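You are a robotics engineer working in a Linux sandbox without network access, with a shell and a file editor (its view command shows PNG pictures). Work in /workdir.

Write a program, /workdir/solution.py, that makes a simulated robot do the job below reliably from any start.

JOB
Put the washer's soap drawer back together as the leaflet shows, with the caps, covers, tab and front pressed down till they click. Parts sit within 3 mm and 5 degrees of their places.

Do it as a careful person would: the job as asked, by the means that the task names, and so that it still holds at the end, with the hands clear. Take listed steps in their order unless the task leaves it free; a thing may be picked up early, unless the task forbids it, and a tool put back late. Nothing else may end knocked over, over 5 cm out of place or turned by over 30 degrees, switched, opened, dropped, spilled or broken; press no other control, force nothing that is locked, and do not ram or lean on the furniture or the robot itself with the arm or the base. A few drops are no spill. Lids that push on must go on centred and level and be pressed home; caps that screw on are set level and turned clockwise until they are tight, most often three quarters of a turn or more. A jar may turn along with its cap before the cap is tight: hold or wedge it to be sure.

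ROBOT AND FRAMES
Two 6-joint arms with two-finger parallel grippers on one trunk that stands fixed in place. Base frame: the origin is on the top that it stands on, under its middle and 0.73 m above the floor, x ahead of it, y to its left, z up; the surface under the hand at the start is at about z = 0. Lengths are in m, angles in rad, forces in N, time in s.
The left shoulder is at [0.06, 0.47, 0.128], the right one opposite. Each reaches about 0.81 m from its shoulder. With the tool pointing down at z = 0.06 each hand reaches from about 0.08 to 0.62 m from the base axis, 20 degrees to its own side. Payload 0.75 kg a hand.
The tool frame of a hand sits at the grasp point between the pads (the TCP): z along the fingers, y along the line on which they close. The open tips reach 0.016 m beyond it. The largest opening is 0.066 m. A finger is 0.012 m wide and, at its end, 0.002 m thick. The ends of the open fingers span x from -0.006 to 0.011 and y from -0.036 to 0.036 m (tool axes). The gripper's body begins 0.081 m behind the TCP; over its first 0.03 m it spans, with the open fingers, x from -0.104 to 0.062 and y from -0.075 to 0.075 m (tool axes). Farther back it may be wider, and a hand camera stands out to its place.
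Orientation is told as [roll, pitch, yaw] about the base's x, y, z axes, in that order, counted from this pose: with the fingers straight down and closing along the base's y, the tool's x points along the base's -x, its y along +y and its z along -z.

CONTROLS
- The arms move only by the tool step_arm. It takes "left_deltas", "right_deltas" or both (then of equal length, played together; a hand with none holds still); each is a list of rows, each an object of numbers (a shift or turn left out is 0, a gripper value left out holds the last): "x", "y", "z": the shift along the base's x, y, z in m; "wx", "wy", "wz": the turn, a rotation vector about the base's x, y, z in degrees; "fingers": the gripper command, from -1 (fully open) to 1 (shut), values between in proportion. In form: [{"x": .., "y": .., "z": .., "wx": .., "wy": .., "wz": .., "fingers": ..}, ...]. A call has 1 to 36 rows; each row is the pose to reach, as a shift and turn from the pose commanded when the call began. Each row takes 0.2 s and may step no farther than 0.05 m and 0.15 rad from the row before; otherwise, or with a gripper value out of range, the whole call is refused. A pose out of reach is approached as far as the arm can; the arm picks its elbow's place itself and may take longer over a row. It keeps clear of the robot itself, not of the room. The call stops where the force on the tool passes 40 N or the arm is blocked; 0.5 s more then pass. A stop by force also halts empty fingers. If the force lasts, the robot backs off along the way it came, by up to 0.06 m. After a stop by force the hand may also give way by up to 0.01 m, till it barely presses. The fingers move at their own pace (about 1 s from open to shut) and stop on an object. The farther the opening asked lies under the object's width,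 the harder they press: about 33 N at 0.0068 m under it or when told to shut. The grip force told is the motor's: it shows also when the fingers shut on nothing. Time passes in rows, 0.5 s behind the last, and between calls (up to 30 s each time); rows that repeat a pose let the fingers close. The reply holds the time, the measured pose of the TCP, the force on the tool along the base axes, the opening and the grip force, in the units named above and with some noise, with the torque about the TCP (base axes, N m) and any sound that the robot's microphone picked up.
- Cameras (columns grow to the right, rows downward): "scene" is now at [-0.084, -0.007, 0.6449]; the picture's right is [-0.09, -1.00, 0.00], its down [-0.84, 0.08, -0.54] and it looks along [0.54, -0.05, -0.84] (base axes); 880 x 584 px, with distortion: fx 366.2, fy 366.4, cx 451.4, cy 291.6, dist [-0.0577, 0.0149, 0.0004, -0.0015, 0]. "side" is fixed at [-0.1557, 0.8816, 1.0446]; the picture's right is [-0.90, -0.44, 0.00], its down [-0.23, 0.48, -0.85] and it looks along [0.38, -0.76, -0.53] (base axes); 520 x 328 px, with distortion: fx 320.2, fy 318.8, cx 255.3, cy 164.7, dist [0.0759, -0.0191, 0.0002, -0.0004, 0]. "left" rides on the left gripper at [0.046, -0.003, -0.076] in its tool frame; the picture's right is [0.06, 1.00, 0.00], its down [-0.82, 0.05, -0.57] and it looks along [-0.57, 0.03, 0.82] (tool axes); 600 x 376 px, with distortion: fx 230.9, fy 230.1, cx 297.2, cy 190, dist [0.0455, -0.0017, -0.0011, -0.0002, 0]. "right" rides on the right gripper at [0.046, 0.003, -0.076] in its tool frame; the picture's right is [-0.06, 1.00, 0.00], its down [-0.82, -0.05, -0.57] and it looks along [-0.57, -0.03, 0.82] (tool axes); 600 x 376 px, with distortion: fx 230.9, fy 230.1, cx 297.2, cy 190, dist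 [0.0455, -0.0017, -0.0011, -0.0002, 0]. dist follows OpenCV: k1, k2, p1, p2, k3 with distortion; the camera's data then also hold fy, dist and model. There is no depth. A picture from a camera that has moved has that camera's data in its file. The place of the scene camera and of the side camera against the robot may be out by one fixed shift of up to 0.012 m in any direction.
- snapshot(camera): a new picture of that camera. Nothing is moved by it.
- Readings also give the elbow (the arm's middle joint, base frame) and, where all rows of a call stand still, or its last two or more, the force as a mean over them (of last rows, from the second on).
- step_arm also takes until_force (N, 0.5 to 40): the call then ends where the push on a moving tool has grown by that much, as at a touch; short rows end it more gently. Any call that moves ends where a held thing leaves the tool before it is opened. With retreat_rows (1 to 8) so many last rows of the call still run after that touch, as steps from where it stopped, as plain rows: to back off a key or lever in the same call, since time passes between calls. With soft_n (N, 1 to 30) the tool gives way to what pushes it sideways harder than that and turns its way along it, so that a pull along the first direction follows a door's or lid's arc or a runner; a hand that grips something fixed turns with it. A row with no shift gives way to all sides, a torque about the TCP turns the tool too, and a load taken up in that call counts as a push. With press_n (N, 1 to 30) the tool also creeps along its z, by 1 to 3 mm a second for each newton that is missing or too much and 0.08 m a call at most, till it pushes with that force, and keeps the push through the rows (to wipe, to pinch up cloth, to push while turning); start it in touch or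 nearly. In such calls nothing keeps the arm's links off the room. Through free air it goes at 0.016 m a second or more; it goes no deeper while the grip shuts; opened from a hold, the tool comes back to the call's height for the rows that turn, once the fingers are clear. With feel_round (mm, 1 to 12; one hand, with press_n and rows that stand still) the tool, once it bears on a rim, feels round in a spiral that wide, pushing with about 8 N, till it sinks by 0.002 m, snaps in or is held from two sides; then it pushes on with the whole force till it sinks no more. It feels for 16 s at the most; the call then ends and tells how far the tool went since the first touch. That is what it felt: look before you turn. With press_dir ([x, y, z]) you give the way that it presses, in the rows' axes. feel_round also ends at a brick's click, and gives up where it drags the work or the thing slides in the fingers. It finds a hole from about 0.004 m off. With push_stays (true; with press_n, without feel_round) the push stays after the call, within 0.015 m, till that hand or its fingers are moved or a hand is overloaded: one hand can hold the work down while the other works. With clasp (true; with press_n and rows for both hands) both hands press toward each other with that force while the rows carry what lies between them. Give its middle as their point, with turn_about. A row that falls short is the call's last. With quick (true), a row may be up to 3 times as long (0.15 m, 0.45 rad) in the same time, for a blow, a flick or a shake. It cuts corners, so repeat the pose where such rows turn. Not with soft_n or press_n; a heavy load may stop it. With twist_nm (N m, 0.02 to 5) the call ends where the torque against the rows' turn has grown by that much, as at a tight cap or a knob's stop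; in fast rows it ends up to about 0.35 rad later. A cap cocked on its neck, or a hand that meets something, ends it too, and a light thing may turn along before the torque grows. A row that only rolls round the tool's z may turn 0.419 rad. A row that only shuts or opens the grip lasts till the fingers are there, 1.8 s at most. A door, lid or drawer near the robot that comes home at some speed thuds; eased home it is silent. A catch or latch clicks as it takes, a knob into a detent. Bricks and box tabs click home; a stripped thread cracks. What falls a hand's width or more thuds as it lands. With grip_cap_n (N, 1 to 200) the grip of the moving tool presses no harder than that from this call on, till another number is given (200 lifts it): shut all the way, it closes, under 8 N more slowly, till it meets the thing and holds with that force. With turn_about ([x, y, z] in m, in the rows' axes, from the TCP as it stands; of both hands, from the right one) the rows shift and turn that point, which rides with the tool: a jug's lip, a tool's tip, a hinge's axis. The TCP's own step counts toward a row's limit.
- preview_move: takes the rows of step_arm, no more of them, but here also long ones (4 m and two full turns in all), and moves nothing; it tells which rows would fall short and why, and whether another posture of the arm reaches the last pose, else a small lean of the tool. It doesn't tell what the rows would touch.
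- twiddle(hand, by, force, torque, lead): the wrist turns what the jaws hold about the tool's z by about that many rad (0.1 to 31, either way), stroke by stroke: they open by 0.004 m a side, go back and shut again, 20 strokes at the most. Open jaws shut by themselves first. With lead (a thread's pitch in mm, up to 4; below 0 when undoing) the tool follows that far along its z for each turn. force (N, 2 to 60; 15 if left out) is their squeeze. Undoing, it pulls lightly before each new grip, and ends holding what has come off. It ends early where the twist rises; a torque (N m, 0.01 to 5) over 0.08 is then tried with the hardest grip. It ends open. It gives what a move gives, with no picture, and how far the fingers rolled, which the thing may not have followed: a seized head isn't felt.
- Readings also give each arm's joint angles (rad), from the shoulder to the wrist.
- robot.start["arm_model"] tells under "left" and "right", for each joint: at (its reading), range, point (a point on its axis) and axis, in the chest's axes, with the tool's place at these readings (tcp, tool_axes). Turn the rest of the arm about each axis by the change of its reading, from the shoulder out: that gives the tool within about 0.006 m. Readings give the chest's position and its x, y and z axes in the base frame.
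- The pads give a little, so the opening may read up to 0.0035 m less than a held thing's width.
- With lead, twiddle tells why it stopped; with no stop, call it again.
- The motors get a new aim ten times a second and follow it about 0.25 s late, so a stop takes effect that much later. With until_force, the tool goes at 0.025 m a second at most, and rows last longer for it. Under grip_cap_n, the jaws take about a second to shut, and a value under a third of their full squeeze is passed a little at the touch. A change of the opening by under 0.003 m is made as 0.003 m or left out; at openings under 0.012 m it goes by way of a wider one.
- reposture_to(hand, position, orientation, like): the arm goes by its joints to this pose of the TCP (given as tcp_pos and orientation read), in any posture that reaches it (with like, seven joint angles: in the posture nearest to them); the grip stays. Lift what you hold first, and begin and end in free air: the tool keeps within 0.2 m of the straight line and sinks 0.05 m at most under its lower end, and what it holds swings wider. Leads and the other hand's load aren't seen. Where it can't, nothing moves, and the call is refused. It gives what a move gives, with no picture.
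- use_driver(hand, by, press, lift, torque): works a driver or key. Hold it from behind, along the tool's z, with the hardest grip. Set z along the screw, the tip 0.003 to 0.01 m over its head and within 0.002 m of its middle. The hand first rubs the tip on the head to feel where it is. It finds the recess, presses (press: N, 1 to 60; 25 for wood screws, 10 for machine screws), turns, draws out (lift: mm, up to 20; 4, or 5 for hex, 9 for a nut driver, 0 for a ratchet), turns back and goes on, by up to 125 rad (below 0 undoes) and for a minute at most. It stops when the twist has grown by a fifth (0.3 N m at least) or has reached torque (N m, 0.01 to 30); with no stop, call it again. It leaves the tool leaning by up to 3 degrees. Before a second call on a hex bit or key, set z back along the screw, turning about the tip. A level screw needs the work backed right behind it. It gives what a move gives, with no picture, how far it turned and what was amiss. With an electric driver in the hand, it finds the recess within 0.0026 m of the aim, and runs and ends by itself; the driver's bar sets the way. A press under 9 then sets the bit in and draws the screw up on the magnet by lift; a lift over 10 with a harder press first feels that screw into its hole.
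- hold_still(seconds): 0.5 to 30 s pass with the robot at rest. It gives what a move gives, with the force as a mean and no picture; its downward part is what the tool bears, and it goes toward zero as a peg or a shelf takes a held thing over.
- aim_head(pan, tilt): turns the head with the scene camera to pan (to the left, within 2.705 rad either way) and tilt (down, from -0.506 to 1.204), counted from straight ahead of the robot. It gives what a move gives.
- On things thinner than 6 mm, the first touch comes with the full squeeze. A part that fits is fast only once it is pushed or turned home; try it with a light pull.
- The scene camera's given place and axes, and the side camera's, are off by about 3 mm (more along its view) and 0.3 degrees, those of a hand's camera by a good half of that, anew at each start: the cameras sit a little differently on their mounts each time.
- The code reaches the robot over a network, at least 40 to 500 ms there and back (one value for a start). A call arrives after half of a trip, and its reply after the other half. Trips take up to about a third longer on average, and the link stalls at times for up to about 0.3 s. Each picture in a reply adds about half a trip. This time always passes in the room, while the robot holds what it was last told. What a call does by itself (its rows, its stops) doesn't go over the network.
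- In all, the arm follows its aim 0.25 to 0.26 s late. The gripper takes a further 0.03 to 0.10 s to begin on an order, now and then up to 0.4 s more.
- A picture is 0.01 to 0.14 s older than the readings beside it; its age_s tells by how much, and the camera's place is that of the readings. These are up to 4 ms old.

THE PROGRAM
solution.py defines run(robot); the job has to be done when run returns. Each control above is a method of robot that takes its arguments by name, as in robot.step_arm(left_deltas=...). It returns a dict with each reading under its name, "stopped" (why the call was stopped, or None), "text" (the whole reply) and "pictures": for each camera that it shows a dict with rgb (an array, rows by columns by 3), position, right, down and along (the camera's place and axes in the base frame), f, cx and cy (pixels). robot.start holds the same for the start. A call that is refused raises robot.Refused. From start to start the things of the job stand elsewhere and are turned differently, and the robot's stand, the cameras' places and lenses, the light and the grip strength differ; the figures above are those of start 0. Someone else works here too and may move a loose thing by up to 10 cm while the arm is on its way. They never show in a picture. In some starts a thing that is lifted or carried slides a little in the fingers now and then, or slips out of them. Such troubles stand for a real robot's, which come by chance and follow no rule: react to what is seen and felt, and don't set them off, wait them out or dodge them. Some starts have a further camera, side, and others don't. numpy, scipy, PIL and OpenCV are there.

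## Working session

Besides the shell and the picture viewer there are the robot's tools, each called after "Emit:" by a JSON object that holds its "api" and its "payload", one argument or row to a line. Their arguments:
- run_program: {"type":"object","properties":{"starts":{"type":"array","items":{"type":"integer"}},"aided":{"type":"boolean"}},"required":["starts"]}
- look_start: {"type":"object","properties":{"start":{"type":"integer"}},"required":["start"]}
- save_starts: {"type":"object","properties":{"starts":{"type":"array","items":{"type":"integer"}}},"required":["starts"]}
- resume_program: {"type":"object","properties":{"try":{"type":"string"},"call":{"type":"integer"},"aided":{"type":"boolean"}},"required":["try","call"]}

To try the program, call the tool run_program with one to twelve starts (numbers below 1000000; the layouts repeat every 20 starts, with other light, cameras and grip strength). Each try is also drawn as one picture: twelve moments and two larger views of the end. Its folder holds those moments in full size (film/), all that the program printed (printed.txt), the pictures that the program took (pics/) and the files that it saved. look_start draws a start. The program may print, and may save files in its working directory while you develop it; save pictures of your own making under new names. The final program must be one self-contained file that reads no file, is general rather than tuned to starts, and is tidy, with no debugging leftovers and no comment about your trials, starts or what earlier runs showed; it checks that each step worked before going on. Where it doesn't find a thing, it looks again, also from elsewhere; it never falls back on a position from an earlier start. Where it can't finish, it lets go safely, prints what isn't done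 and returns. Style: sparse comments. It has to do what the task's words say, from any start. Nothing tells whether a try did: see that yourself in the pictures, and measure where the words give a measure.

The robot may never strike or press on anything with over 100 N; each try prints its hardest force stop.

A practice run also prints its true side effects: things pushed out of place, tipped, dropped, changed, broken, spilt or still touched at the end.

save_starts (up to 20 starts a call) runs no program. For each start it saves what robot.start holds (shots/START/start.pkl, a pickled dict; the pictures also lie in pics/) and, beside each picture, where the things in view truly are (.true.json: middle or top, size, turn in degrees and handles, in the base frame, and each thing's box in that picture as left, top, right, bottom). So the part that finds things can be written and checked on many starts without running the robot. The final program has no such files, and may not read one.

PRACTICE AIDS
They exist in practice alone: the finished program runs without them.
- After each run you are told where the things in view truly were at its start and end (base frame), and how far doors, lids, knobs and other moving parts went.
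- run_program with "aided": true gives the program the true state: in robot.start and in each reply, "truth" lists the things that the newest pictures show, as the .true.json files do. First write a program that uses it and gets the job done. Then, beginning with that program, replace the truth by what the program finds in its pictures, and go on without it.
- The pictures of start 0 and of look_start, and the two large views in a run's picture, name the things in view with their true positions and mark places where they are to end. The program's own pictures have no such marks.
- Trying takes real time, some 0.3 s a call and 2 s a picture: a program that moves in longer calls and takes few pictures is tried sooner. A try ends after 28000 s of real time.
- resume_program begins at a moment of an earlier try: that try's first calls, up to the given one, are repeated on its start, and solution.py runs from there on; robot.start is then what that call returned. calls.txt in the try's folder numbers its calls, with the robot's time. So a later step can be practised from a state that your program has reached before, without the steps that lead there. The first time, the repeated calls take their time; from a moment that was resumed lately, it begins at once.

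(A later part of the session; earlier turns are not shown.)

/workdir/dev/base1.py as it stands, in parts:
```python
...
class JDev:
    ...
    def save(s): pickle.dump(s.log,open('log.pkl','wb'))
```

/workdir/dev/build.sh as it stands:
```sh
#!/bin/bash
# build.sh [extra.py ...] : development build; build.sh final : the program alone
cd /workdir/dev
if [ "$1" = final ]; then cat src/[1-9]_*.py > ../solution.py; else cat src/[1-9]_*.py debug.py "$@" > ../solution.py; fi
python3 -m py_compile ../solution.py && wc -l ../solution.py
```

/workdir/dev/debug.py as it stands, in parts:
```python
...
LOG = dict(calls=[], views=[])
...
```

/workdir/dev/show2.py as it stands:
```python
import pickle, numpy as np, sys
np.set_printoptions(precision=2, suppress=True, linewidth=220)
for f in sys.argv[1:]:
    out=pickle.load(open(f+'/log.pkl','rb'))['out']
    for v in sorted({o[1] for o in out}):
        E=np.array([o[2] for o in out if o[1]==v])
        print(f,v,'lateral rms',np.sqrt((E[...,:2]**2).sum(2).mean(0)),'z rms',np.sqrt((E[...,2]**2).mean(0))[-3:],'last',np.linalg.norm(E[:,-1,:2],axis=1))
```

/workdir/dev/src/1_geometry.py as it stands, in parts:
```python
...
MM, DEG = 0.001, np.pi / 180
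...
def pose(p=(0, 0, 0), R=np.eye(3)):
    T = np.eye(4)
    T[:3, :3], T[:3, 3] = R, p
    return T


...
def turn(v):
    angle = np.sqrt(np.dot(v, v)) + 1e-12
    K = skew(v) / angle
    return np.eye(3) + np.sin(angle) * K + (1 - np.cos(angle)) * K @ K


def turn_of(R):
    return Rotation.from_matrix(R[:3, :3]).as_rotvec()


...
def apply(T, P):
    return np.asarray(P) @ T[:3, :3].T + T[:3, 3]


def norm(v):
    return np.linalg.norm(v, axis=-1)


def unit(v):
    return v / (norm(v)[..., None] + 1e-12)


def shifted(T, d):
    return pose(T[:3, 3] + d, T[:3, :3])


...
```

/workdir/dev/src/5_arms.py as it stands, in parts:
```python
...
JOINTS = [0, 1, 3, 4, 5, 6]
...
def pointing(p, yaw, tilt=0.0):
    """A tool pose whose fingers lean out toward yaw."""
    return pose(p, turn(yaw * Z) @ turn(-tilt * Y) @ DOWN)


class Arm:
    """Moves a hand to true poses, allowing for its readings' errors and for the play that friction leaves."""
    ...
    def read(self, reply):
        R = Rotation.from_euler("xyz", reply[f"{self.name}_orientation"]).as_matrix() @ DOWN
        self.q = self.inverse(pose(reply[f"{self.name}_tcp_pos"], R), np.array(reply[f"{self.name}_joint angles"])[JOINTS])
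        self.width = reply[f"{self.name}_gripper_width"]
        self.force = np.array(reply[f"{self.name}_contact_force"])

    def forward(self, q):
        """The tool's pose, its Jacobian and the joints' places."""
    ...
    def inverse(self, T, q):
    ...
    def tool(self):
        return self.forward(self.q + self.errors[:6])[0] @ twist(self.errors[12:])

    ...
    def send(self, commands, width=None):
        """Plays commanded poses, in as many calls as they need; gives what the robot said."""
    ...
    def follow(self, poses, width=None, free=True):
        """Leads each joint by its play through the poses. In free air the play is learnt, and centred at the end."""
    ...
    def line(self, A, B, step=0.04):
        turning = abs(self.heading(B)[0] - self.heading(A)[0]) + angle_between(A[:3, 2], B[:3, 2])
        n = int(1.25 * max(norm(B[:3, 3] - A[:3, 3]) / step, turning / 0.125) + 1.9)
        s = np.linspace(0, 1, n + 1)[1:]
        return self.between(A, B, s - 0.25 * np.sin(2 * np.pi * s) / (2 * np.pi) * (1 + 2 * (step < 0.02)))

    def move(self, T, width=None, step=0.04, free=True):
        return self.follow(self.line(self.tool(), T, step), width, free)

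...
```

```bash
cd /workdir; cat > dev/lagdata.py <<'E'
import pickle, numpy as np, sys, glob
exec(''.join(open(f).read() for f in sorted(glob.glob('/workdir/dev/src/[1-5]_*.py'))))
def lagdata(run,name='right'):
    L=pickle.load(open(run+'/log.pkl','rb'))
    class R: start=L['start']
    arm=Arm(R,name,1 if name=='left' else -1); out=[]
    aim=arm.q.copy()
    for n,kw,r in L['calls']:
        rows=kw.get(name+'_deltas')
        if n!='step_arm' or not rows: continue
        A=arm.command; aims=[]
        for w in rows:
            T=pose(A[:3,3]+[w['x'],w['y'],w['z']],turn(np.array([w['wx'],w['wy'],w['wz']])*DEG)@A[:3,:3]); aim=arm.inverse(T,aim); aims.append(aim)
        arm.command=T; arm.read(r)
        if r['stopped']: arm.command=arm.forward(arm.q)[0]
        out.append(dict(t=r['t'],aims=np.array(aims),q=arm.q.copy(),raw=np.array(r[name+'_joint angles'])[JOINTS],C=T,T=arm.forward(arm.q)[0],F=arm.force,J=arm.forward(arm.q)[1]))
    return out
if __name__=='__main__':
    D=lagdata(sys.argv[1]); f=lambda v,p=0:' '.join(f'{x*1000:{4+p}.{p}f}' for x in v)
    for a,b in list(zip(D,D[1:]))[int(sys.argv[2]):int(sys.argv[3])]:
        print(f"{len(b['aims']):2d} daim",f(np.clip(b['aims'][-1]-a['aims'][-1],-.099,.099)),'| dq',f(np.clip(b['q']-a['q'],-.099,.099)),'| lag',f(b['aims'][-1]-b['q']),'| pos',f(b['C'][:3,3]-b['T'][:3,3],1),'| rot',f(turn_of(b['C'][:3,:3]@b['T'][:3,:3].T)))
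E
python3 dev/lagdata.py runs/010_start7 40 120
```

```text
13 daim  -99  -99   99  -12   99  -99 | dq  -99  -99   99    6   99  -99 | lag    1    8    7   -7   -6    1 | pos   0.6  -1.1  -4.6 | rot  -12    2    2
17 daim   99   99  -99  -28  -99  -99 | dq   99   99  -99  -19  -99  -99 | lag    6    0   -3  -16   -6   13 | pos   1.5   1.5   1.2 | rot   -1  -17   -3
 5 daim    1   -5   12   -9  -13    8 | dq    0    0   13  -10  -20   13 | lag    7   -5   -5  -15    1    8 | pos   0.5   0.9   3.9 | rot   -1  -16    3
 5 daim    3   -1    7   -2   -9    1 | dq    4   -7    6   -5   -5   -2 | lag    6    0   -4  -12   -2   11 | pos   0.7   1.5   1.2 | rot   -1  -12   -2
 5 daim    1    2    4    0   -6    2 | dq    1    7    0   10   -5   -4 | lag    5   -4    0  -22   -4   16 | pos   1.8  -0.4   2.0 | rot   -5  -20   -5
 5 daim    0    0    5   -4   -7    3 | dq    2   -1    8   -9  -11    8 | lag    3   -2   -3  -17    0   11 | pos   1.8  -0.4   2.1 | rot   -5  -15   -3
 5 daim   -0    2    4    0   -6    0 | dq  -10    2    5   -1   -0   -2 | lag   13   -3   -4  -16   -5   12 | pos  -0.8   3.4   2.7 | rot    1  -19    5
 6 daim    3   -0   -0    0   -0   -0 | dq   12   -2    1   -0   -7    5 | lag    4   -1   -5  -16    1    7 | pos   1.7   0.4   2.2 | rot   -4  -15    1
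 5 daim   -1    0   -0    0    0   -1 | dq   -5    4   -2    5    3  -11 | lag    8   -4   -3  -21   -2   17 | pos   1.0   0.9   3.1 | rot   -3  -20   -4
 4 daim    8   13   10   -7  -14   13 | dq    2   -1    9   -9  -18    8 | lag   13    9   -3  -18    1   22 | pos  -1.8   2.0  -3.1 | rot  -14   -7   -4
13 daim  -99  -99   99   34   99   99 | dq  -99  -99   99   21   99   99 | lag    3    5    9   -5   -8   -2 | pos  -0.5  -0.2  -4.5 | rot   -8    2    6
17 daim   99   99  -99  -20  -99  -99 | dq   99   99  -99  -11  -99  -99 | lag    7    0   -1  -14   -5   13 | pos   0.4   1.3   0.3 | rot   -3  -13   -3
 3 daim    7   -4   11   -5  -11   11 | dq   -0   -0    4    2   -8   -1 | lag   14   -4    7  -21   -8   25 | pos  -1.9   1.4  -0.1 | rot   -5  -17   -6
 3 daim    4   -1   14   -7  -13   12 | dq    4   -0   19   -9  -14   18 | lag   14   -5    2  -19   -7   19 | pos  -1.6   2.3   1.9 | rot   -1  -18   -0
 3 daim   -0    0   -0    2   -5   -5 | dq    0   -0    2   -1   -8   -0 | lag   13   -4   -0  -16   -3   14 | pos  -1.9   2.5   2.3 | rot   -1  -16    3
 3 daim   -1    2    2    3   -3   -5 | dq    0   -1    1    3   -6   -1 | lag   11   -1    1  -16   -0   10 | pos  -1.8   1.4   0.5 | rot   -7  -12    6
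 3 daim   -4    5    5   -0   -3   -4 | dq    0   -0    5    0   -2   -5 | lag    7    4    1  -16   -2   10 | pos  -0.1   0.2  -1.9 | rot  -11   -9    1
 3 daim   -3    5    1   -0   -2    1 | dq    0    1    0   -2    3   -1 | lag    3    8    2  -14   -7   12 | pos   1.4  -0.0  -3.7 | rot   -9   -8   -4
 3 daim   -1    4    1    2   -5    1 | dq   -1    0    5    2   -8   -2 | lag    3   11   -2  -14   -3   15 | pos   1.8   0.2  -4.1 | rot  -11   -6   -8
 3 daim   -0    7    4   -0   -9    3 | dq   -0    7    3    3   -6    1 | lag    3   11   -1  -17   -6   17 | pos   2.4   0.0  -4.4 | rot  -11   -9   -9
13 daim  -99  -99   99   30   99   99 | dq  -99  -99   99   21   99   99 | lag    6    4    2   -8   -4    2 | pos   0.0   0.6  -1.7 | rot   -7   -4    5
17 daim   99   99  -99  -25  -99  -99 | dq   99   99  -99  -20  -99  -99 | lag    7    3   -4  -13   -1   12 | pos   0.4   1.4   0.2 | rot   -4  -10   -2
 3 daim    5   -6   11   -6   -9   12 | dq    0   -0    2    2   -2   -1 | lag   11   -3    5  -20   -8   25 | pos  -1.0   1.0   0.2 | rot   -5  -17   -8
 3 daim    2   12   12  -10  -15   10 | dq    1    0   16  -14  -18   17 | lag   12    8    1  -16   -4   17 | pos  -1.6   2.2  -3.7 | rot  -11   -7   -1
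 3 daim    1    6    0   12   -3  -13 | dq    1    6   -2   13   -2   -9 | lag   12    9    3  -17   -4   13 | pos  -1.6   1.5  -4.5 | rot  -14   -7    3
 3 daim   -2  -10    6   -8   -6    8 | dq    0   -1    8   -6   -8   -2 | lag   10   -0    1  -19   -2   23 | pos  -0.5   0.8   0.0 | rot   -7  -13   -8
 3 daim   -2    7    3    5   -4   10 | dq   -0   -0    4    6   -3    9 | lag    8    7   -1  -20   -4   24 | pos   0.8   0.6  -2.6 | rot  -11  -12  -11
 3 daim   -1    3  -10   -8   -1  -11 | dq    0   -0    1   -8   -4   -3 | lag    7   10  -12  -20   -2   16 | pos   2.8   2.5  -0.5 | rot   -7  -16   -4
 3 daim   -2    2   -5    7    5   -2 | dq   -0    1   -1    0    2   -0 | lag    5   11  -16  -13    1   15 | pos   2.6   3.1  -0.1 | rot   -4  -10   -6
 3 daim   -1    5   15    3  -15   -1 | dq    0    6    0    8   -9   -1 | lag    4   10   -0  -18   -4   15 | pos   1.9  -0.3  -4.2 | rot  -13   -9   -6
13 daim  -99  -99   99   30   99   99 | dq  -99  -99   99   16   99   99 | lag    1   -0    3   -4    0   -1 | pos  -0.4  -1.0  -0.8 | rot   -5   -0    3
17 daim   99   99  -99  -28  -99  -99 | dq   99   99  -99  -10  -99  -99 | lag    8    2   -0  -22   -4   18 | pos   1.0   0.5  -0.8 | rot   -9  -16   -5
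 3 daim   11    8   17  -13  -15   22 | dq    6    2   11  -20  -12   22 | lag   13    8    6  -15   -8   19 | pos  -2.5   2.0  -5.2 | rot  -12   -6   -1
 3 daim    1    1    6   15  -10  -13 | dq    1    1   10   16  -11   -8 | lag   13    9    3  -16   -7   14 | pos  -1.8   2.3  -4.5 | rot  -11   -8    3
 3 daim   -2    2    1  -12   -6   13 | dq   -1    3    1  -13   -5   13 | lag   12    8    3  -15   -8   14 | pos  -1.6   2.2  -4.2 | rot  -10   -8    2
 3 daim    1    1    5   12   -7  -18 | dq    1   -0    7   10   -8   -8 | lag   11    9    1  -13   -6    5 | pos  -1.5   2.5  -4.2 | rot  -11   -7   11
 3 daim   -3    3    2   -9   -4   -0 | dq    1    2    2   -1   -6   -4 | lag    8   11    1  -22   -4    8 | pos   0.9   0.3  -4.6 | rot  -17  -12    6
 3 daim   -6    1   -0   -3    6   12 | dq   -1    0    3   -7    4    0 | lag    3   12   -2  -18   -2   20 | pos   2.1  -0.3  -4.3 | rot  -14   -8  -12
 3 daim   -1    1  -15    9   -7    3 | dq   -0    1    1    7   -8    8 | lag    3   12  -19  -15   -0   15 | pos   4.4   3.4   0.8 | rot   -1  -15   -8
 3 daim   -0    4   17   -8   -6  -13 | dq   -0    4   -1   -2   -1  -10 | lag    3   12   -1  -22   -5   12 | pos   2.9  -0.5  -4.7 | rot  -16  -12   -3
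13 daim  -99  -99   99   30   99   99 | dq  -99  -99   99   17   99   99 | lag    3    7    3   -8   -4    6 | pos   0.9  -0.2  -3.0 | rot   -9   -2   -1
14 daim   99   99  -99  -99  -27   99 | dq   99   99  -99  -99  -42   99 | lag   -0    6  -12   -1   10    3 | pos   0.8   0.5   0.5 | rot   -4    2   -4
 5 daim    1    5   -3    8   -3   -2 | dq   -3    4    3   16   -4   -7 | lag    4    7  -18  -10   12    8 | pos   1.5   1.5   2.2 | rot   -6   -7   -4
 5 daim    0    2    2   -3   -6    3 | dq    6    8   -3  -15    2   11 | lag   -2    1  -13    3    3   -0 | pos   1.9   1.6   3.5 | rot    8   -3   -3
 5 daim   -2   -0    4    3   -6   -1 | dq   -3    0    2    9   -7   -3 | lag   -2    0  -11   -3    5    2 | pos   2.3   0.5   3.3 | rot    3   -6   -3
 5 daim   -1   -1    5   -0   -6    0 | dq   -2    0    4   -1   -9   -1 | lag    0   -0  -10   -2    8    2 | pos   0.9   0.6   3.3 | rot    2   -3   -3
 5 daim    0    0    5   -0   -5    1 | dq   -1   -1    5    4   -3   -2 | lag    1    1  -10   -6    6    5 | pos   1.5   0.6   2.6 | rot   -0   -6   -4
 5 daim    0   -0    0   -1    0    0 | dq    1   -0    1   -9    0    7 | lag   -0    1  -11    2    6   -2 | pos   0.7   1.5   2.7 | rot    4   -1    1
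 5 daim   -0   -0   -0    2    0   -1 | dq   -1   -0    1    7   -3   -0 | lag    0    1  -12   -3    9   -3 | pos   1.0   0.8   3.0 | rot   -1   -3    3
 5 daim    5   12   16   -7  -14   -3 | dq    1    0   19   -9  -19   -3 | lag    5   13  -15    0   13   -3 | pos  -1.0   2.4  -1.9 | rot   -9    7    6
10 daim  -99  -99   99   99   76  -99 | dq  -99  -99   99   99   97  -99 | lag    4    4    3   -3   -8    4 | pos   0.1   1.2  -2.3 | rot   -2   -2    1
14 daim   99   99  -99  -99  -32   99 | dq   99   99  -99  -99  -50   99 | lag   -0    6  -21   -1   10    3 | pos   2.2   2.4   3.6 | rot    4   -4   -4
 3 daim   -6    7  -16    2    2    1 | dq   -0    2  -15    2    6   -0 | lag   -6   10  -22   -0    5    4 | pos   4.8   1.4   1.7 | rot    5   -4  -10
 3 daim   -2    6    7    0  -13    3 | dq   -3    5    1   -1  -14    1 | lag   -5   12  -16    1    6    6 | pos   3.3   0.6  -1.0 | rot    0    2  -12
 3 daim    3    2   11    1   -6    2 | dq   -2    3    8    7   -7   -1 | lag    0   11  -12   -5    8    9 | pos   1.7   0.7  -1.6 | rot   -7    0   -9
 3 daim   10    1    8   -6   -4    4 | dq    3    1    6  -11   -5    9 | lag    7   10  -10   -1    9    4 | pos  -1.9   2.8  -2.1 | rot   -7    5    2
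 3 daim   -0    0    7    4   -5   -4 | dq   -0   -1   10    5   -4    0 | lag    7   12  -12   -2    8   -0 | pos  -1.1   3.1  -2.0 | rot   -7    3    6
 3 daim   -0    2   -2   -1   -1   -4 | dq    0    1   -1   -0   -0    0 | lag    6   12  -14   -3    7   -5 | pos  -0.4   3.2  -1.8 | rot   -7    1   11
 3 daim   -2    1   -2   -1   -1   -5 | dq   -0    3    2   -2   -2  -11 | lag    4   10  -17   -2    8    1 | pos   0.4   3.3   0.3 | rot   -2   -1    3
 3 daim   -2    0    6    1  -11    7 | dq    1    1    1    4  -10    2 | lag    2   10  -12   -6    8    6 | pos   1.1   1.1  -1.1 | rot   -7   -1   -4
10 daim  -99  -99   99   99   69  -99 | dq  -99  -99   99   99   83  -99 | lag    3    9   -2   -7   -6    2 | pos   1.8   1.1  -2.6 | rot   -7   -3    3
14 daim   99   99  -99  -99  -30   99 | dq   99   99  -99  -99  -41   99 | lag    0    3  -15   -1    5    4 | pos   2.0   2.0   3.3 | rot    5   -6   -4
 3 daim   -5   -4  -12    5   -5    6 | dq   -2    0   -7    7   -5    0 | lag   -3   -1  -20   -3    5   10 | pos   4.2   1.5   6.9 | rot   12  -13  -13
 3 daim   -0    5   15   -8   -8    4 | dq   -1    1   -3   -3   -3    1 | lag   -3    3   -2   -8   -0   13 | pos   2.5  -1.3  -0.6 | rot   -3   -6  -14
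 3 daim    2    3   23   -1  -11    4 | dq   -0   -1   32   -1  -23    4 | lag   -1    7  -12   -7   12   13 | pos   1.8  -0.6   0.5 | rot   -8   -2  -14
 3 daim    3    7  -21    0    9    1 | dq   -0    2  -12   -3   14    4 | lag    3   11  -22   -4    7   10 | pos   2.1   3.6   1.3 | rot    2   -5   -7
 3 daim    4    1   12    7  -17   -9 | dq    0    1   -1    6  -13    0 | lag    6   12   -9   -3    3    0 | pos  -0.7   3.0  -2.8 | rot   -6    1    6
 3 daim    1    0    5   -6   -1   -4 | dq    1    2    1   -1   -1    1 | lag    7   10   -5   -8    3   -5 | pos  -0.8   1.8  -3.3 | rot  -12   -1   13
 3 daim    0  -13    3   -2   -0   -5 | dq    0   -1   11   -6   -9   -6 | lag    7   -2  -13   -4   12   -3 | pos  -1.4   2.4   4.9 | rot   -1   -5   10
 3 daim    0   10    2    8   -3    9 | dq    2    1    1    1   -0    4 | lag    5    7  -12    2   10    1 | pos  -1.5   2.6  -0.0 | rot   -2    5    2
10 daim  -99  -99   99   99   63  -99 | dq  -99  -99   99   99   76  -99 | lag    7   10   -4   -8   -3    8 | pos   1.1   1.7  -2.1 | rot   -8   -3    1
14 daim   99   99  -99  -99  -28   99 | dq   99   99  -99  -99  -35   99 | lag    0    6  -13   -1    4    2 | pos   1.7   1.9   1.1 | rot    2   -3   -2
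 3 daim   -9   12  -10    7   -7   -7 | dq   -2    9   -3    6   -6   -3 | lag   -7    9  -20    1    3   -3 | pos   5.5   1.0   1.7 | rot    6   -5   -5
 3 daim   -3  -25   19   -7   -8    5 | dq   -6   -3    7   -2  -13   -2 | lag   -5  -12   -8   -5    8    4 | pos   2.6  -2.1   8.4 | rot    7  -12   -9
 3 daim   12   -1    5   -0   -1    6 | dq    0   -0    0   -1    2    1 | lag    6  -13   -3   -3    5    9 | pos  -2.0   1.4   7.1 | rot    8  -10   -3
 3 daim    2    9   10    4   -9    3 | dq    1   -0   16    6  -12    6 | lag    7   -4   -9   -5    8    7 | pos  -1.5   2.3   4.8 | rot    1   -7    1
 3 daim    1   14  -14  -10   -3  -11 | dq    1    1   -1  -12   -2   -2 | lag    8   10  -23   -4    7   -2 | pos   0.5   5.3   2.3 | rot    1   -7   10
 3 daim    0    2   -1   12   -1    0 | dq    1   -0   -1    6   -2   -1 | lag    8   12  -23    1    9   -1 | pos  -0.4   5.9   1.4 | rot    3   -1    7
 3 daim   -0    2   -0    0    5    9 | dq    0   -0    1    0    2    1 | lag    7   14  -25    1   11    7 | pos  -0.2   5.5   0.6 | rot    1    1   -1
 3 daim   -2    5   21   -1  -17    2 | dq   -0    1   16    1  -24    1 | lag    5   18  -20   -1   18    8 | pos  -0.9   2.6  -2.9 | rot  -12    9   -4
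```

```bash
cd /workdir/dev; cat > x2.py <<'E'
def rehearse(arm,G,v,first):
    now=arm.tool(); C=arm.command
    if first: C=pose(C[:3,3],G[:3,:3]@now[:3,:3].T@C[:3,:3]); now=pose(now[:3,3],G[:3,:3])
    d=apply(G,0.04*Z)-apply(now,0.04*Z)
    C=shifted(C,d*(1 if first else 0.8))
    out=unit((apply(G,-0.2*Z)-arm.shoulder)*(1,1,0)); side=np.cross(Z,out)*norm((G[:3,3]-arm.shoulder)[:2])*0.016
    prof={0:[(1,0,1),(1,0,1),(.5,0,.5),(.2,0,.2),(0,0,0),(0,0,0)],
          1:[(1,1,1),(1,1,1),(.4,.4,.7),(0,0,.4),(0,0,.15),(0,0,0),(0,0,0)],
          2:[(1,-1,1),(1,-1,1),(.4,-.4,.7),(0,0,.4),(0,0,.15),(0,0,0),(0,0,0)],
          3:[(1,0,1),(1,0,1),(.7,0,.85),(.4,0,.7),(.2,0,.55),(0,0,.4),(0,0,.25),(0,0,.1),(0,0,0),(0,0,0)]}[v]
    arm.send([shifted(C,a*side+b*0.004*out+c*0.010*Z) for a,b,c in prof])
def main(job):
    rng=np.random.default_rng(1); out=[]
    for arm in job.arms: arm.move(arm.rest)
    arm=job.arms[1]
    for k in range(6):
        p=np.array([rng.uniform(0.30,0.42),rng.uniform(-0.16,-0.06),0.125]) if k%4 else np.array([0.17,-0.02,0.06])
        T=pointing(p,rng.uniform(-0.5,1.0),0 if k%4==0 else 0.15); off=rng.normal(size=3)*(1.5e-3,1.5e-3,0)
        for v in range(4):
            arm.move(pointing((0.3,-0.25,0.17),0)); q0=arm.q
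            arm.follow(arm.line(arm.tool(),shifted(T,0.04*Z))+arm.line(shifted(T,0.04*Z),shifted(T,0.008*Z+off),0.015))
            E=[]
            for i,h in enumerate((6,2,2,2,2,-2)):
                G=shifted(T,h*MM*Z)
                if h>0: rehearse(arm,G,v,i<2)
                else: arm.send([shifted(arm.command,-s*Z) for s in (0.002,0.004,0.004)])
                E.append(np.r_[apply(arm.tool(),0.04*Z)-apply(G,0.04*Z),turn_of(arm.tool()[:3,:3]@G[:3,:3].T)]*1000)
            out.append((k,v,np.array(E)))
    LOG['out']=out
E
./build.sh x2.py
```

```text
1397 ../solution.py
```

Emit:
{"api": "run_program", "payload": {
  "starts": [7],
  "aided": true
}}

```text
start 7: the program ran to its end; ended at 473 s after 194 calls; force stops 0; side effects: none; picture: runs/011_start7/film.png
truly, at the start (base frame, m): soap drawer tub middle [0.375, -0.065, 0.029], turned -90.0 degrees; flow gate middle [0.393, -0.38, 0.044], turned -90.0 degrees; flow gate middle [0.346, -0.38, 0.044], turned -90.0 degrees; liquid soap cup middle [0.325, -0.265, 0.045], turned -90.0 degrees; long siphon cap middle [0.292, 0.245, 0.029], turned -90.0 degrees; bleach cover middle [0.405, 0.233, 0.021], turned -90.0 degrees; long siphon cap middle [0.292, 0.185, 0.029], turned -90.0 degrees; softener cover middle [0.405, 0.137, 0.021], turned -90.0 degrees; short siphon cap middle [0.292, 0.125, 0.026], turned -90.0 degrees; release tab middle [0.288, -0.38, 0.024], turned -90.0 degrees; drawer front panel middle [0.454, -0.325, 0.049], turned -90.0 degrees; small drying mat middle [0.37, 0.185, 0.004], turned -90.0 degrees; ribbed drying mat middle [0.37, -0.325, 0.012], turned -90.0 degrees; soap drawer leaflet middle [0.618, -0.081, 0.133], turned -91.0 degrees
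truly, at the end (base frame, m): soap drawer tub middle [0.375, -0.065, 0.029], turned -90.0 degrees; flow gate middle [0.393, -0.38, 0.044], turned -90.0 degrees; flow gate middle [0.346, -0.38, 0.044], turned -90.0 degrees; liquid soap cup middle [0.325, -0.265, 0.045], turned -90.0 degrees; long siphon cap middle [0.292, 0.245, 0.029], turned -90.0 degrees; bleach cover middle [0.405, 0.233, 0.021], turned -90.0 degrees; long siphon cap middle [0.292, 0.185, 0.029], turned -90.0 degrees; softener cover middle [0.405, 0.137, 0.021], turned -90.0 degrees; short siphon cap middle [0.292, 0.125, 0.026], turned -90.0 degrees; release tab middle [0.288, -0.38, 0.024], turned -90.0 degrees; drawer front panel middle [0.454, -0.325, 0.049], turned -90.0 degrees; ribbed drying mat middle [0.37, -0.325, 0.012], turned -90.0 degrees; soap drawer leaflet middle [0.618, -0.081, 0.133], turned -91.0 degrees; small drying mat middle [0.37, 0.185, 0.004], turned -90.0 degrees
```

```bash
cd /workdir; python3 dev/show2.py runs/011_start7; python3 - <<'E'
import pickle, numpy as np
np.set_printoptions(precision=1, suppress=True, linewidth=220)
for k,v,E in pickle.load(open('runs/011_start7/log.pkl','rb'))['out']:
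    print(k,v,' | '.join(' '.join(f'{x:4.1f}' for x in e[:3]) for e in E), E[-1,3:])
E
```

```text
runs/011_start7 0 lateral rms [3.99 0.94 0.73 1.   0.75 0.95] z rms [0.68 0.8  1.67] last [0.48 0.42 1.4  0.7  1.5  0.55]
runs/011_start7 1 lateral rms [3.84 1.49 1.25 0.71 0.92 1.06] z rms [0.41 1.18 2.17] last [0.6  0.6  0.92 0.96 1.68 1.22]
runs/011_start7 2 lateral rms [3.87 1.31 0.83 1.05 1.07 1.98] z rms [0.68 0.48 1.18] last [2.33 1.3  1.84 0.76 3.33 1.16]
runs/011_start7 3 lateral rms [3.48 1.41 1.09 0.85 0.97 0.97] z rms [1.47 0.98 1.56] last [1.84 0.47 0.99 0.74 0.58 0.44]
0 0 -1.7  4.9  4.2 | -1.0  1.3  3.1 | -0.0  0.1  0.0 | -0.2 -0.2 -0.1 | -0.5 -0.2 -0.6 | -0.4 -0.2  1.3 [9.2 0.5 1.3]
0 1 -3.2  1.1  0.2 | -0.5  1.9  4.9 |  0.2  0.1  0.5 | -0.8  0.2  0.0 |  0.2 -0.5 -0.5 |  0.1 -0.6  1.0 [ 5.3 -0.6 -7.7]
0 2 -3.8 -0.2  2.8 |  0.5  1.8  2.8 |  0.4 -0.7 -0.9 | -0.8 -1.5 -1.4 |  0.5 -0.5 -0.2 |  1.2  2.0  1.3 [ 9.5 -0.5 -5.7]
0 3 -2.4  0.6  0.1 | -0.7  0.5  1.3 |  0.3 -0.2  0.4 |  0.7 -0.2  0.5 | -0.6  1.3  1.3 |  0.1  1.8  3.3 [13.5  3.7 -2.7]
1 0 -2.3  2.4  0.4 |  0.1  0.7 -1.3 | -0.3 -1.1 -2.5 | -0.5  0.2 -0.2 | -0.2  1.0  1.0 |  0.4  0.2  2.2 [ 0.5 -5.   3. ]
1 1 -2.6  2.6 -0.2 |  0.9 -1.0 -0.7 | -1.5  0.7 -0.6 |  0.4 -0.7 -0.0 |  0.9  0.9  2.0 |  0.6  0.2  2.4 [6.3 0.4 1.2]
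1 2 -3.5  2.9  1.7 |  0.6  1.2  3.0 |  0.1 -0.8 -0.6 | -1.0 -0.2 -0.5 | -0.2 -1.1 -0.9 |  1.3  0.1  1.0 [ 4.6 -8.   0.1]
1 3 -3.5  1.7 -1.2 |  2.1  1.1  3.1 |  0.3 -0.5 -2.1 | -0.7 -0.3 -0.5 |  0.2 -0.2  0.3 |  0.2 -0.4  1.8 [ 5.6 -1.7  1.9]
2 0 -2.4  1.5  0.9 |  0.2 -0.0  1.4 | -0.4 -0.0 -0.7 |  0.3  0.2  0.8 | -0.7  0.9 -0.2 | -1.2  0.7  0.4 [ 2.9 -3.   0.9]
2 1 -4.1  4.0 -0.2 |  1.3 -1.9 -0.8 | -1.2  1.8  0.4 |  0.3 -0.9 -0.8 | -1.0  0.2 -0.3 | -0.9 -0.0  0.4 [0.  0.  1.4]
2 2 -4.0  2.6  0.8 | -0.0  0.5  0.2 | -0.6  0.7  0.2 |  1.5  0.1  0.1 |  0.3  1.0  0.1 |  0.7  1.7  1.4 [ 4.9 -4.   1.2]
2 3 -4.2  4.0  2.2 | -0.4 -0.1  0.2 |  1.4  1.1  0.9 | -1.0 -0.4 -3.2 |  0.3 -0.4 -0.1 | -0.1 -1.0  0.2 [-2.   3.   2.1]
3 0 -2.3  2.8  2.8 | -0.8 -0.2 -0.3 |  0.6 -0.1  0.7 | -0.8  0.3 -0.0 |  0.7 -0.1  0.4 |  0.6 -0.3  0.3 [ 2.9 -0.6  1.3]
3 1 -3.3  2.5  0.7 |  0.8 -0.1  1.0 | -0.4  0.7  0.3 | -0.4 -0.5 -0.2 |  0.6  0.2  1.2 |  0.9  0.2  2.6 [ 8.  -5.6  2.2]
3 2 -3.3  1.5  1.6 |  0.4  1.3  1.0 |  0.9  1.0  0.7 | -0.4  0.1  0.7 |  0.2 -0.2  0.2 |  0.3 -0.7  0.0 [ 4.9 -1.   0.6]
3 3 -1.6  2.6  1.6 | -1.4  0.8  1.8 |  1.0 -0.5  0.1 |  0.6  0.1 -0.9 | -1.4  0.1 -1.7 | -0.7 -0.1 -0.0 [ 5.2  1.  -3.4]
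4 0 -1.1  4.1  4.1 | -0.2  0.5  1.0 |  0.6 -0.9 -1.0 | -0.5 -1.9 -0.8 | -0.2  0.4 -0.2 |  0.2  1.5  1.4 [ 2.4 -1.5  2.2]
4 1 -0.9  2.5  5.4 |  0.2  0.2 -1.1 | -0.5 -0.9 -2.2 | -0.3 -0.2 -0.2 |  0.1  0.6  0.7 |  0.8  1.5  2.4 [ 4.6 -2.  -0.8]
4 2 -2.6 -1.6  1.6 | -1.0  0.7  0.3 | -0.2  0.2  0.3 | -0.3  0.4  0.2 |  1.0  1.1  0.6 |  1.8  2.8  1.8 [ 5.6 -1.8  2.2]
4 3 -0.9  1.5  4.2 | -0.8  0.4  0.8 |  0.4 -0.7 -0.5 | -0.7 -0.2  0.2 | -0.1 -1.1 -0.8 |  0.4  0.5  0.1 [6.4 3.5 2.2]
5 0 -1.6  4.0 -0.3 |  1.0 -0.4 -0.8 |  0.1  0.4  0.4 | -0.3 -0.8 -1.2 |  0.2  0.4  1.5 |  0.3  0.5  2.8 [ 1.4 -2.4  4.3]
5 1 -2.2  1.1 -5.7 |  1.1 -0.1  0.1 | -0.3  0.4 -0.0 | -0.1 -0.4  0.5 | -0.4  1.0  1.4 | -1.0  0.6  2.9 [ 2.4 -2.7  6.5]
5 2 -2.5  1.5  2.0 |  0.9  0.8  1.4 | -0.2  0.2  0.1 |  0.1 -0.2 -0.2 | -1.3 -0.1 -0.4 | -1.1  0.3  0.7 [ 2.9 -0.8  1.5]
5 3 -1.9  1.6 -1.2 | -0.2  1.3  0.5 | -1.3 -0.0 -1.5 |  1.1 -0.1  1.1 |  0.0 -0.3 -0.6 | -0.1 -0.4  0.6 [3.6 2.1 4.5]
```

```bash
cd /workdir
grep -n "" runs/007_start7/printed.txt | grep -E "\[(28[3-9]|29[0-9]) " | cut -c1-200; ls runs/007_start7/pics | tail -5; ls runs/007_start7/film
```

```text
350:[283 587s]     move left 18 [331.3 469.8 198.1] miss [ 1.3 -0.2  8.1] 1.0deg F [ 0.2  0.  -0.8] w 21.8 
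351:[284 592s]     move right 17 [175.  -17.9  78.6] miss [-6.  -1.8 -4.9] 1.0deg F [-1.7 -1.9 -1.3] w 66.0 
352:[285 592s]   track right bleach cover ok 117/1.00/32 117/1.00/32  at [168.7 -17.9  13. ] up 1.00 yaw -1 err [ 1.7 -1.9 -0. ]
353:[285 592s] PICK bleach cover
354:[286 594s]     move right 3 [176.  -15.2  50.7] miss [-4.2  3.  -1.8] 1.0deg F [ 1.3  2.  -0.3] w 23.8 
355:[287 596s]     move right 2 [178.  -17.1  50.8] miss [-2.1  1.1 -1.7] 0.6deg F [ 0.   1.7 -0.2] w 23.8 
356:[288 598s]     move right 2 [178.4 -17.8  51.3] miss [-1.8  0.3 -1.1] 0.5deg F [0.2 1.9 0. ] w 23.8 
357:[289 600s]     move right 2 [180.2 -17.3  53.3] miss [0.  0.9 0.8] 0.7deg F [ 0.1  1.  -0.1] w 23.8 
358:[290 601s]     move right 2 [181.  -18.4  53. ] miss [ 0.8 -0.3  0.5] 0.3deg F [-0.3 -0.5  0. ] w 23.8 
359:[291 601s]   track right bleach cover ok 74/1.00/19 72/1.00/19  at [168.7 -17.8  13. ] up 1.00 yaw -1 err [ 1.7 -1.8 -0. ]
360:[292 604s]     move right 4 [179.5 -19.6  26.3] miss [-0.7 -1.6 -2.2] 0.2deg F [-0.4 -0.8 -0.1] w 23.8 
361:[293 606s]     move right 2 [181.7 -19.   26.8] miss [ 1.5 -0.9 -1.7] 0.4deg F [-0.2  1.7 -0.3] w 23.8 
362:[294 608s]     move right 2 [175.6 -17.1  28.4] miss [-4.5  0.9 -0.1] 0.5deg F [ 0.   0.  -0.5] w 23.8 
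363:[295 609s]     move right 2 [182.5 -19.4  28.2] miss [ 2.4 -1.4 -0.3] 0.6deg F [-0.6 -0.8 -0.3] w 23.8 
364:[296 611s]     move right 2 [178.3 -18.1  28.4] miss [-1.9 -0.  -0. ] 0.4deg F [-0.4 -0.9 -0.5] w 23.8 
365:[297 613s]     move right 2 [180.8 -18.4  28.6] miss [ 0.6 -0.4  0.2] 0.2deg F [-0.2  1.3 -0.5] w 23.8 
366:[298 614s]     move right 1 [179.1 -17.2  28.6] miss [-1.1  0.8  0.2] 0.4deg F [-0.1  0.  -0.2] w 23.8 
367:[299 616s]     fingers right 0 -> 0.0
368:[299 616s] TROUBLE the hand missed the bleach cover
387:[299 616s] END cpu 41.246605879
317_left.png
325_right.json
325_right.png
331_right.json
331_right.png
00_0s.png
01_45s.png
02_76s.png
03_96s.png
04_124s.png
05_161s.png
06_202s.png
07_255s.png
08_319s.png
09_399s.png
10_497s.png
11_616s.png
```

```bash
cd /workdir; python3 -c "
from PIL import Image
a=Image.open('runs/007_start7/film/11_616s.png'); b=Image.open('runs/007_start7/pics/325_right.png'); c=Image.open('runs/007_start7/pics/331_right.png')
print(a.size)
W=Image.new('RGB',(max(a.width,1200),a.height+376)); W.paste(a,(0,0)); W.paste(b,(0,a.height)); W.paste(c,(600,a.height)); W.save('v/a.png')"
```

```text
(640, 400)
```

View /workdir/v/a.png

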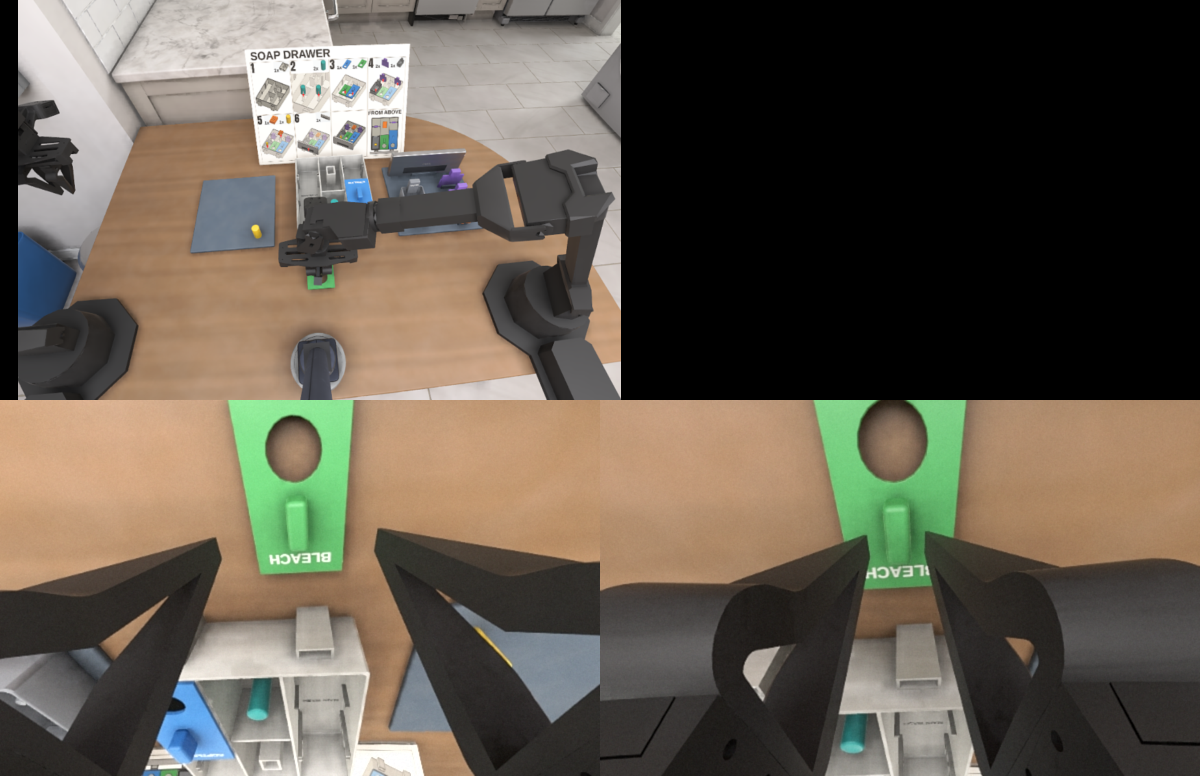

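```bash
cd /workdir; cat shots/4/pics/000_scene.true.json 2>/dev/null | python3 -c "
import json,sys
for t in json.load(sys.stdin):
    print(t)" | cut -c1-300 || ls shots/4 shots/4/pics; cat dev/t11.py; python3 -c "
from PIL import Image
W=Image.new('RGB',(1500,1000))
for i,s in enumerate((4,13,19)):
    import glob
    a=Image.open(glob.glob(f'shots/{s}/pics/*scene.png')[0]).crop((150,130,400,380)).resize((500,500),Image.LANCZOS); W.paste(a,(500*i,0))
    a=Image.open(glob.glob(f'shots/{s}/pics/*left.png')[0]).resize((500,313),Image.LANCZOS); W.paste(a,(500*i,500))
W.crop((0,0,1500,813)).save('v/a.png')"
```

```text
time_s
things
# offline: find everything in the start picture, then plan
import sys,pickle,glob,time
exec(''.join(open(f).read() for f in sorted(glob.glob('/workdir/dev/src/[1-9]_*.py'))+['/workdir/dev/debug.py']))
import json
class Fake:
    Refused=Exception
    def __init__(s,n):
        s.start=pickle.load(open(f'/workdir/shots/{n}/start.pkl','rb'))
        s.tr=[x for x in json.load(open(f'/workdir/shots/{n}/pics/000_scene.true.json')).values() if isinstance(x,list)][0]
    def snapshot(s,camera): return dict(pictures={camera:s.start['pictures'][camera]},truth=s.tr,text='')
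for n in map(int,sys.argv[1].split(',')):
    print('START',n); REC=Recorder(Fake(n)); job=Job(REC); w=job.world; h=w.head
    w.find(h,w.snap(h),w.tub); view=w.snap(h)
    for thing in sorted(w.things[1:], key=lambda t: (t is not w.leaflet, not t.shape.hue)): w.find(h,view,thing)
    if len(sys.argv)>2:
      for a in w.arms: a.q=a.joints_for(a.rest,a.q)
      for t in w.parts:
        for k in range(3):
            try: m=job.planner.plan(t)
            except Trouble: break
            t.T=m.goal
            if m.seats:
                hov=shifted(m.goal,(t.travel+.01)*Z)@inv(m.hold); o=w.other(m.arm); V=job.planner.beside(o,apply(m.goal,(0,0,t.travel+.018)),(hov,m.goal@inv(m.hold)))
                print('   watcher',None if V is None else (V[:3,3]*1000,round(o.heading(V)[0]/DEG),round(lean(V)/DEG)),[(a.name,round(a.heading(T)[0]/DEG),round(lean(T)/DEG)) for a,T in(job.planner.fingertip(apply(t.T,p),t) for p in t.presses)])
                break
    print('cpu',time.process_time())
```

View /workdir/v/a.png

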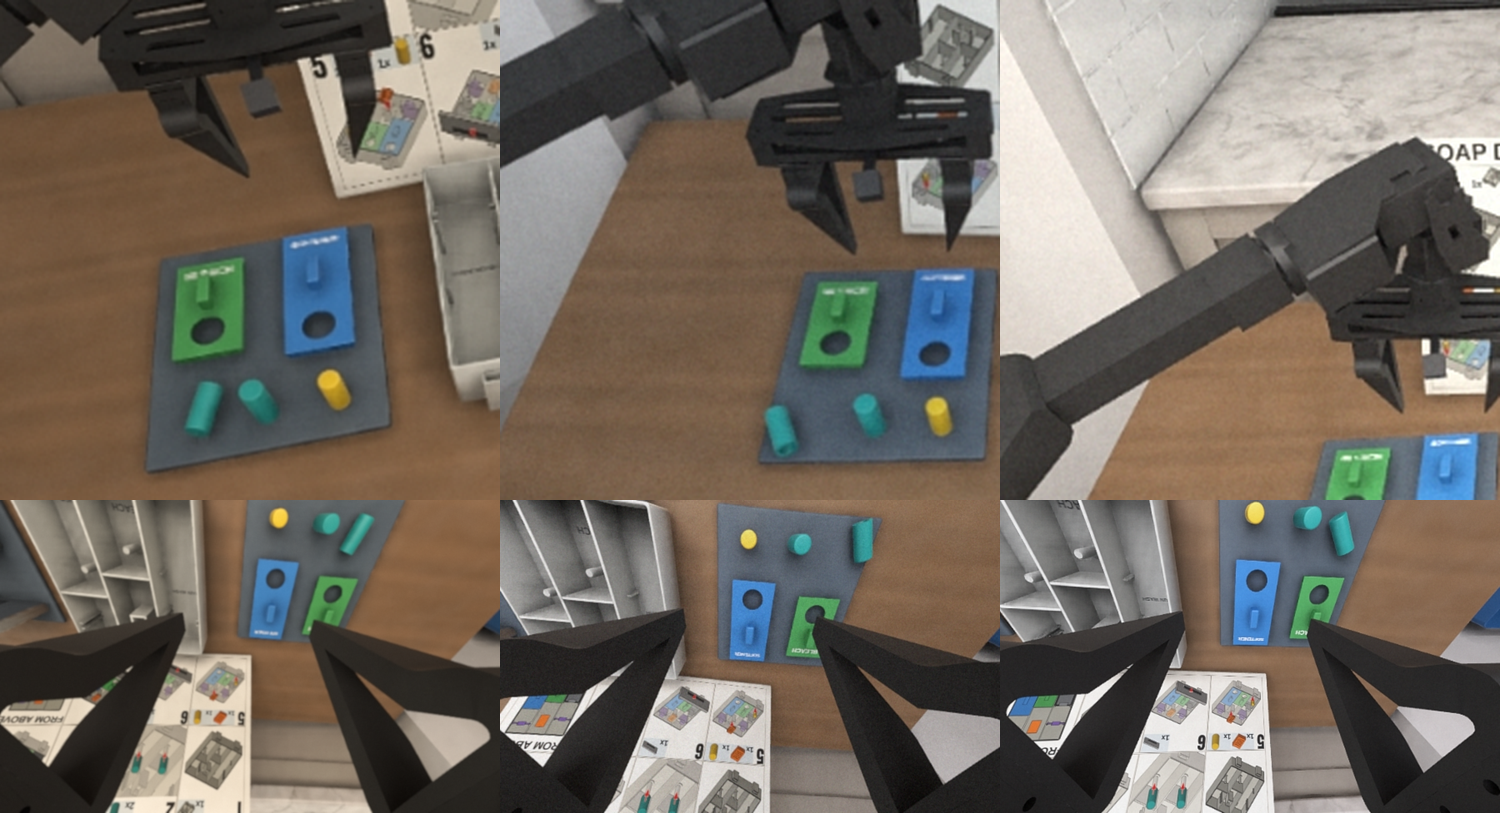

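```bash
cd /workdir; python3 - <<'E'
import json
for s in (4,7,8,0):
  for t in json.load(open(f'shots/{s}/pics/000_scene.true.json'))['things']:
    if s==7 or 'leaflet' in t['name'] or 'panel' in t['name']: print(s,{k:v for k,v in t.items() if k not in('box',)})
E
cat > /tmp/b.py <<'E'
import sys,glob,json,pickle
exec(''.join(open(f).read() for f in sorted(glob.glob('/workdir/dev/src/[1-4]_*.py'))))
from PIL import Image
for run,n in (('007_start7',None),('007_start3',None)):
    f=sorted(glob.glob(f'/workdir/runs/{run}/pics/*scene.png'))[-1]; print(f)
    pic=json.load(open(f[:-3]+'json')); pic['rgb']=np.array(Image.open(f))[...,:3]
    im=Image.open(f).crop((250,0,650,250)).resize((1200,750),Image.LANCZOS); im.save(f'/workdir/v/{run}.png')
    print({k:v for k,v in pic.items() if k!='rgb'})
E
python3 /tmp/b.py
```

```text
4 {'name': 'drawer front panel', 'centre': [0.454, -0.325, 0.049], 'size': [0.2, 0.025, 0.082], 'yaw': -90.0, 'tilt': 0, 'foot_top_z': [0.008, 0.09]}
4 {'name': 'soap drawer leaflet', 'centre': [0.627, -0.089, 0.133], 'size': [0.42, 0.193, 0.265], 'yaw': -87.0, 'tilt': 0, 'foot_top_z': [0.0, 0.265]}
7 {'name': 'soap drawer tub', 'centre': [0.375, -0.065, 0.029], 'size': [0.184, 0.232, 0.058], 'yaw': -90.0, 'tilt': 0, 'foot_top_z': [0.0, 0.058]}
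7 {'name': 'flow gate', 'centre': [0.393, -0.38, 0.044], 'size': [0.056, 0.012, 0.072], 'yaw': -90.0, 'tilt': 3, 'foot_top_z': [0.008, 0.08]}
7 {'name': 'flow gate', 'centre': [0.346, -0.38, 0.044], 'size': [0.056, 0.012, 0.072], 'yaw': -90.0, 'tilt': 3, 'foot_top_z': [0.008, 0.08]}
7 {'name': 'liquid soap cup', 'centre': [0.325, -0.265, 0.045], 'size': [0.056, 0.095, 0.074], 'yaw': -90.0, 'tilt': 0, 'foot_top_z': [0.008, 0.082]}
7 {'name': 'long siphon cap', 'centre': [0.292, 0.245, 0.029], 'size': [0.02, 0.02, 0.042], 'yaw': -90.0, 'tilt': 0, 'foot_top_z': [0.008, 0.05]}
7 {'name': 'bleach cover', 'centre': [0.405, 0.233, 0.021], 'size': [0.059, 0.1, 0.026], 'yaw': -90.0, 'tilt': 0, 'foot_top_z': [0.008, 0.034]}
7 {'name': 'long siphon cap', 'centre': [0.292, 0.185, 0.029], 'size': [0.02, 0.02, 0.042], 'yaw': -90.0, 'tilt': 0, 'foot_top_z': [0.008, 0.05]}
7 {'name': 'softener cover', 'centre': [0.405, 0.137, 0.021], 'size': [0.059, 0.13, 0.026], 'yaw': -90.0, 'tilt': 0, 'foot_top_z': [0.008, 0.034]}
7 {'name': 'short siphon cap', 'centre': [0.292, 0.125, 0.026], 'size': [0.018, 0.018, 0.036], 'yaw': -90.0, 'tilt': 0, 'foot_top_z': [0.008, 0.044]}
7 {'name': 'release tab', 'centre': [0.288, -0.38, 0.024], 'size': [0.028, 0.042, 0.028], 'yaw': -90.0, 'tilt': 0, 'foot_top_z': [0.01, 0.038]}
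7 {'name': 'drawer front panel', 'centre': [0.454, -0.325, 0.049], 'size': [0.2, 0.025, 0.082], 'yaw': -90.0, 'tilt': 0, 'foot_top_z': [0.008, 0.09]}
7 {'name': 'small drying mat', 'centre': [0.37, 0.185, 0.004], 'size': [0.2, 0.22, 0.008], 'yaw': -90.0, 'tilt': 0, 'foot_top_z': [0.0, 0.008]}
7 {'name': 'ribbed drying mat', 'centre': [0.37, -0.325, 0.012], 'size': [0.22, 0.22, 0.024], 'yaw': -90.0, 'tilt': 0, 'foot_top_z': [0.0, 0.024]}
7 {'name': 'soap drawer leaflet', 'centre': [0.618, -0.081, 0.133], 'size': [0.42, 0.193, 0.265], 'yaw': -91.0, 'tilt': 0, 'foot_top_z': [0.0, 0.265]}
8 {'name': 'drawer front panel', 'centre': [0.519, -0.277, 0.036], 'size': [0.2, 0.025, 0.082], 'yaw': 105.0, 'tilt': 62, 'foot_top_z': [0.0, 0.072]}
8 {'name': 'soap drawer leaflet', 'centre': [0.636, -0.065, 0.133], 'size': [0.42, 0.193, 0.265], 'yaw': -90.0, 'tilt': 0, 'foot_top_z': [0.0, 0.265]}
0 {'name': 'drawer front panel', 'centre': [0.539, -0.375, 0.013], 'size': [0.2, 0.025, 0.082], 'yaw': -91.0, 'tilt': 90, 'foot_top_z': [0.0, 0.025]}
0 {'name': 'soap drawer leaflet', 'centre': [0.616, -0.023, 0.133], 'size': [0.42, 0.193, 0.265], 'yaw': -93.0, 'tilt': 0, 'foot_top_z': [0.0, 0.265]}
/workdir/runs/007_start7/pics/027_scene.png
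{'position': [-0.0807, -0.0077, 0.6487], 'right': [-0.0977, -0.9952, 0.0], 'down': [-0.8086, 0.0794, -0.5829], 'along': [0.5801, -0.0569, -0.8125], 'f': 439.9, 'cx': 451.4, 'cy': 291.6, 'fy': 440.2, 'dist': [-0.0577, 0.0149, 0.0004, -0.0015, 0], 'model': 'radial', 'age_s': 0.049}
/workdir/runs/007_start3/pics/027_scene.png
{'position': [-0.0807, -0.0079, 0.6486], 'right': [-0.0999, -0.995, 0.0], 'down': [-0.8092, 0.0812, -0.5819], 'along': [0.579, -0.0581, -0.8132], 'f': 442.7, 'cx': 451.4, 'cy': 291.6, 'fy': 443.0, 'dist': [-0.0577, 0.0149, 0.0004, -0.0015, 0], 'model': 'radial', 'age_s': 0.043}
```

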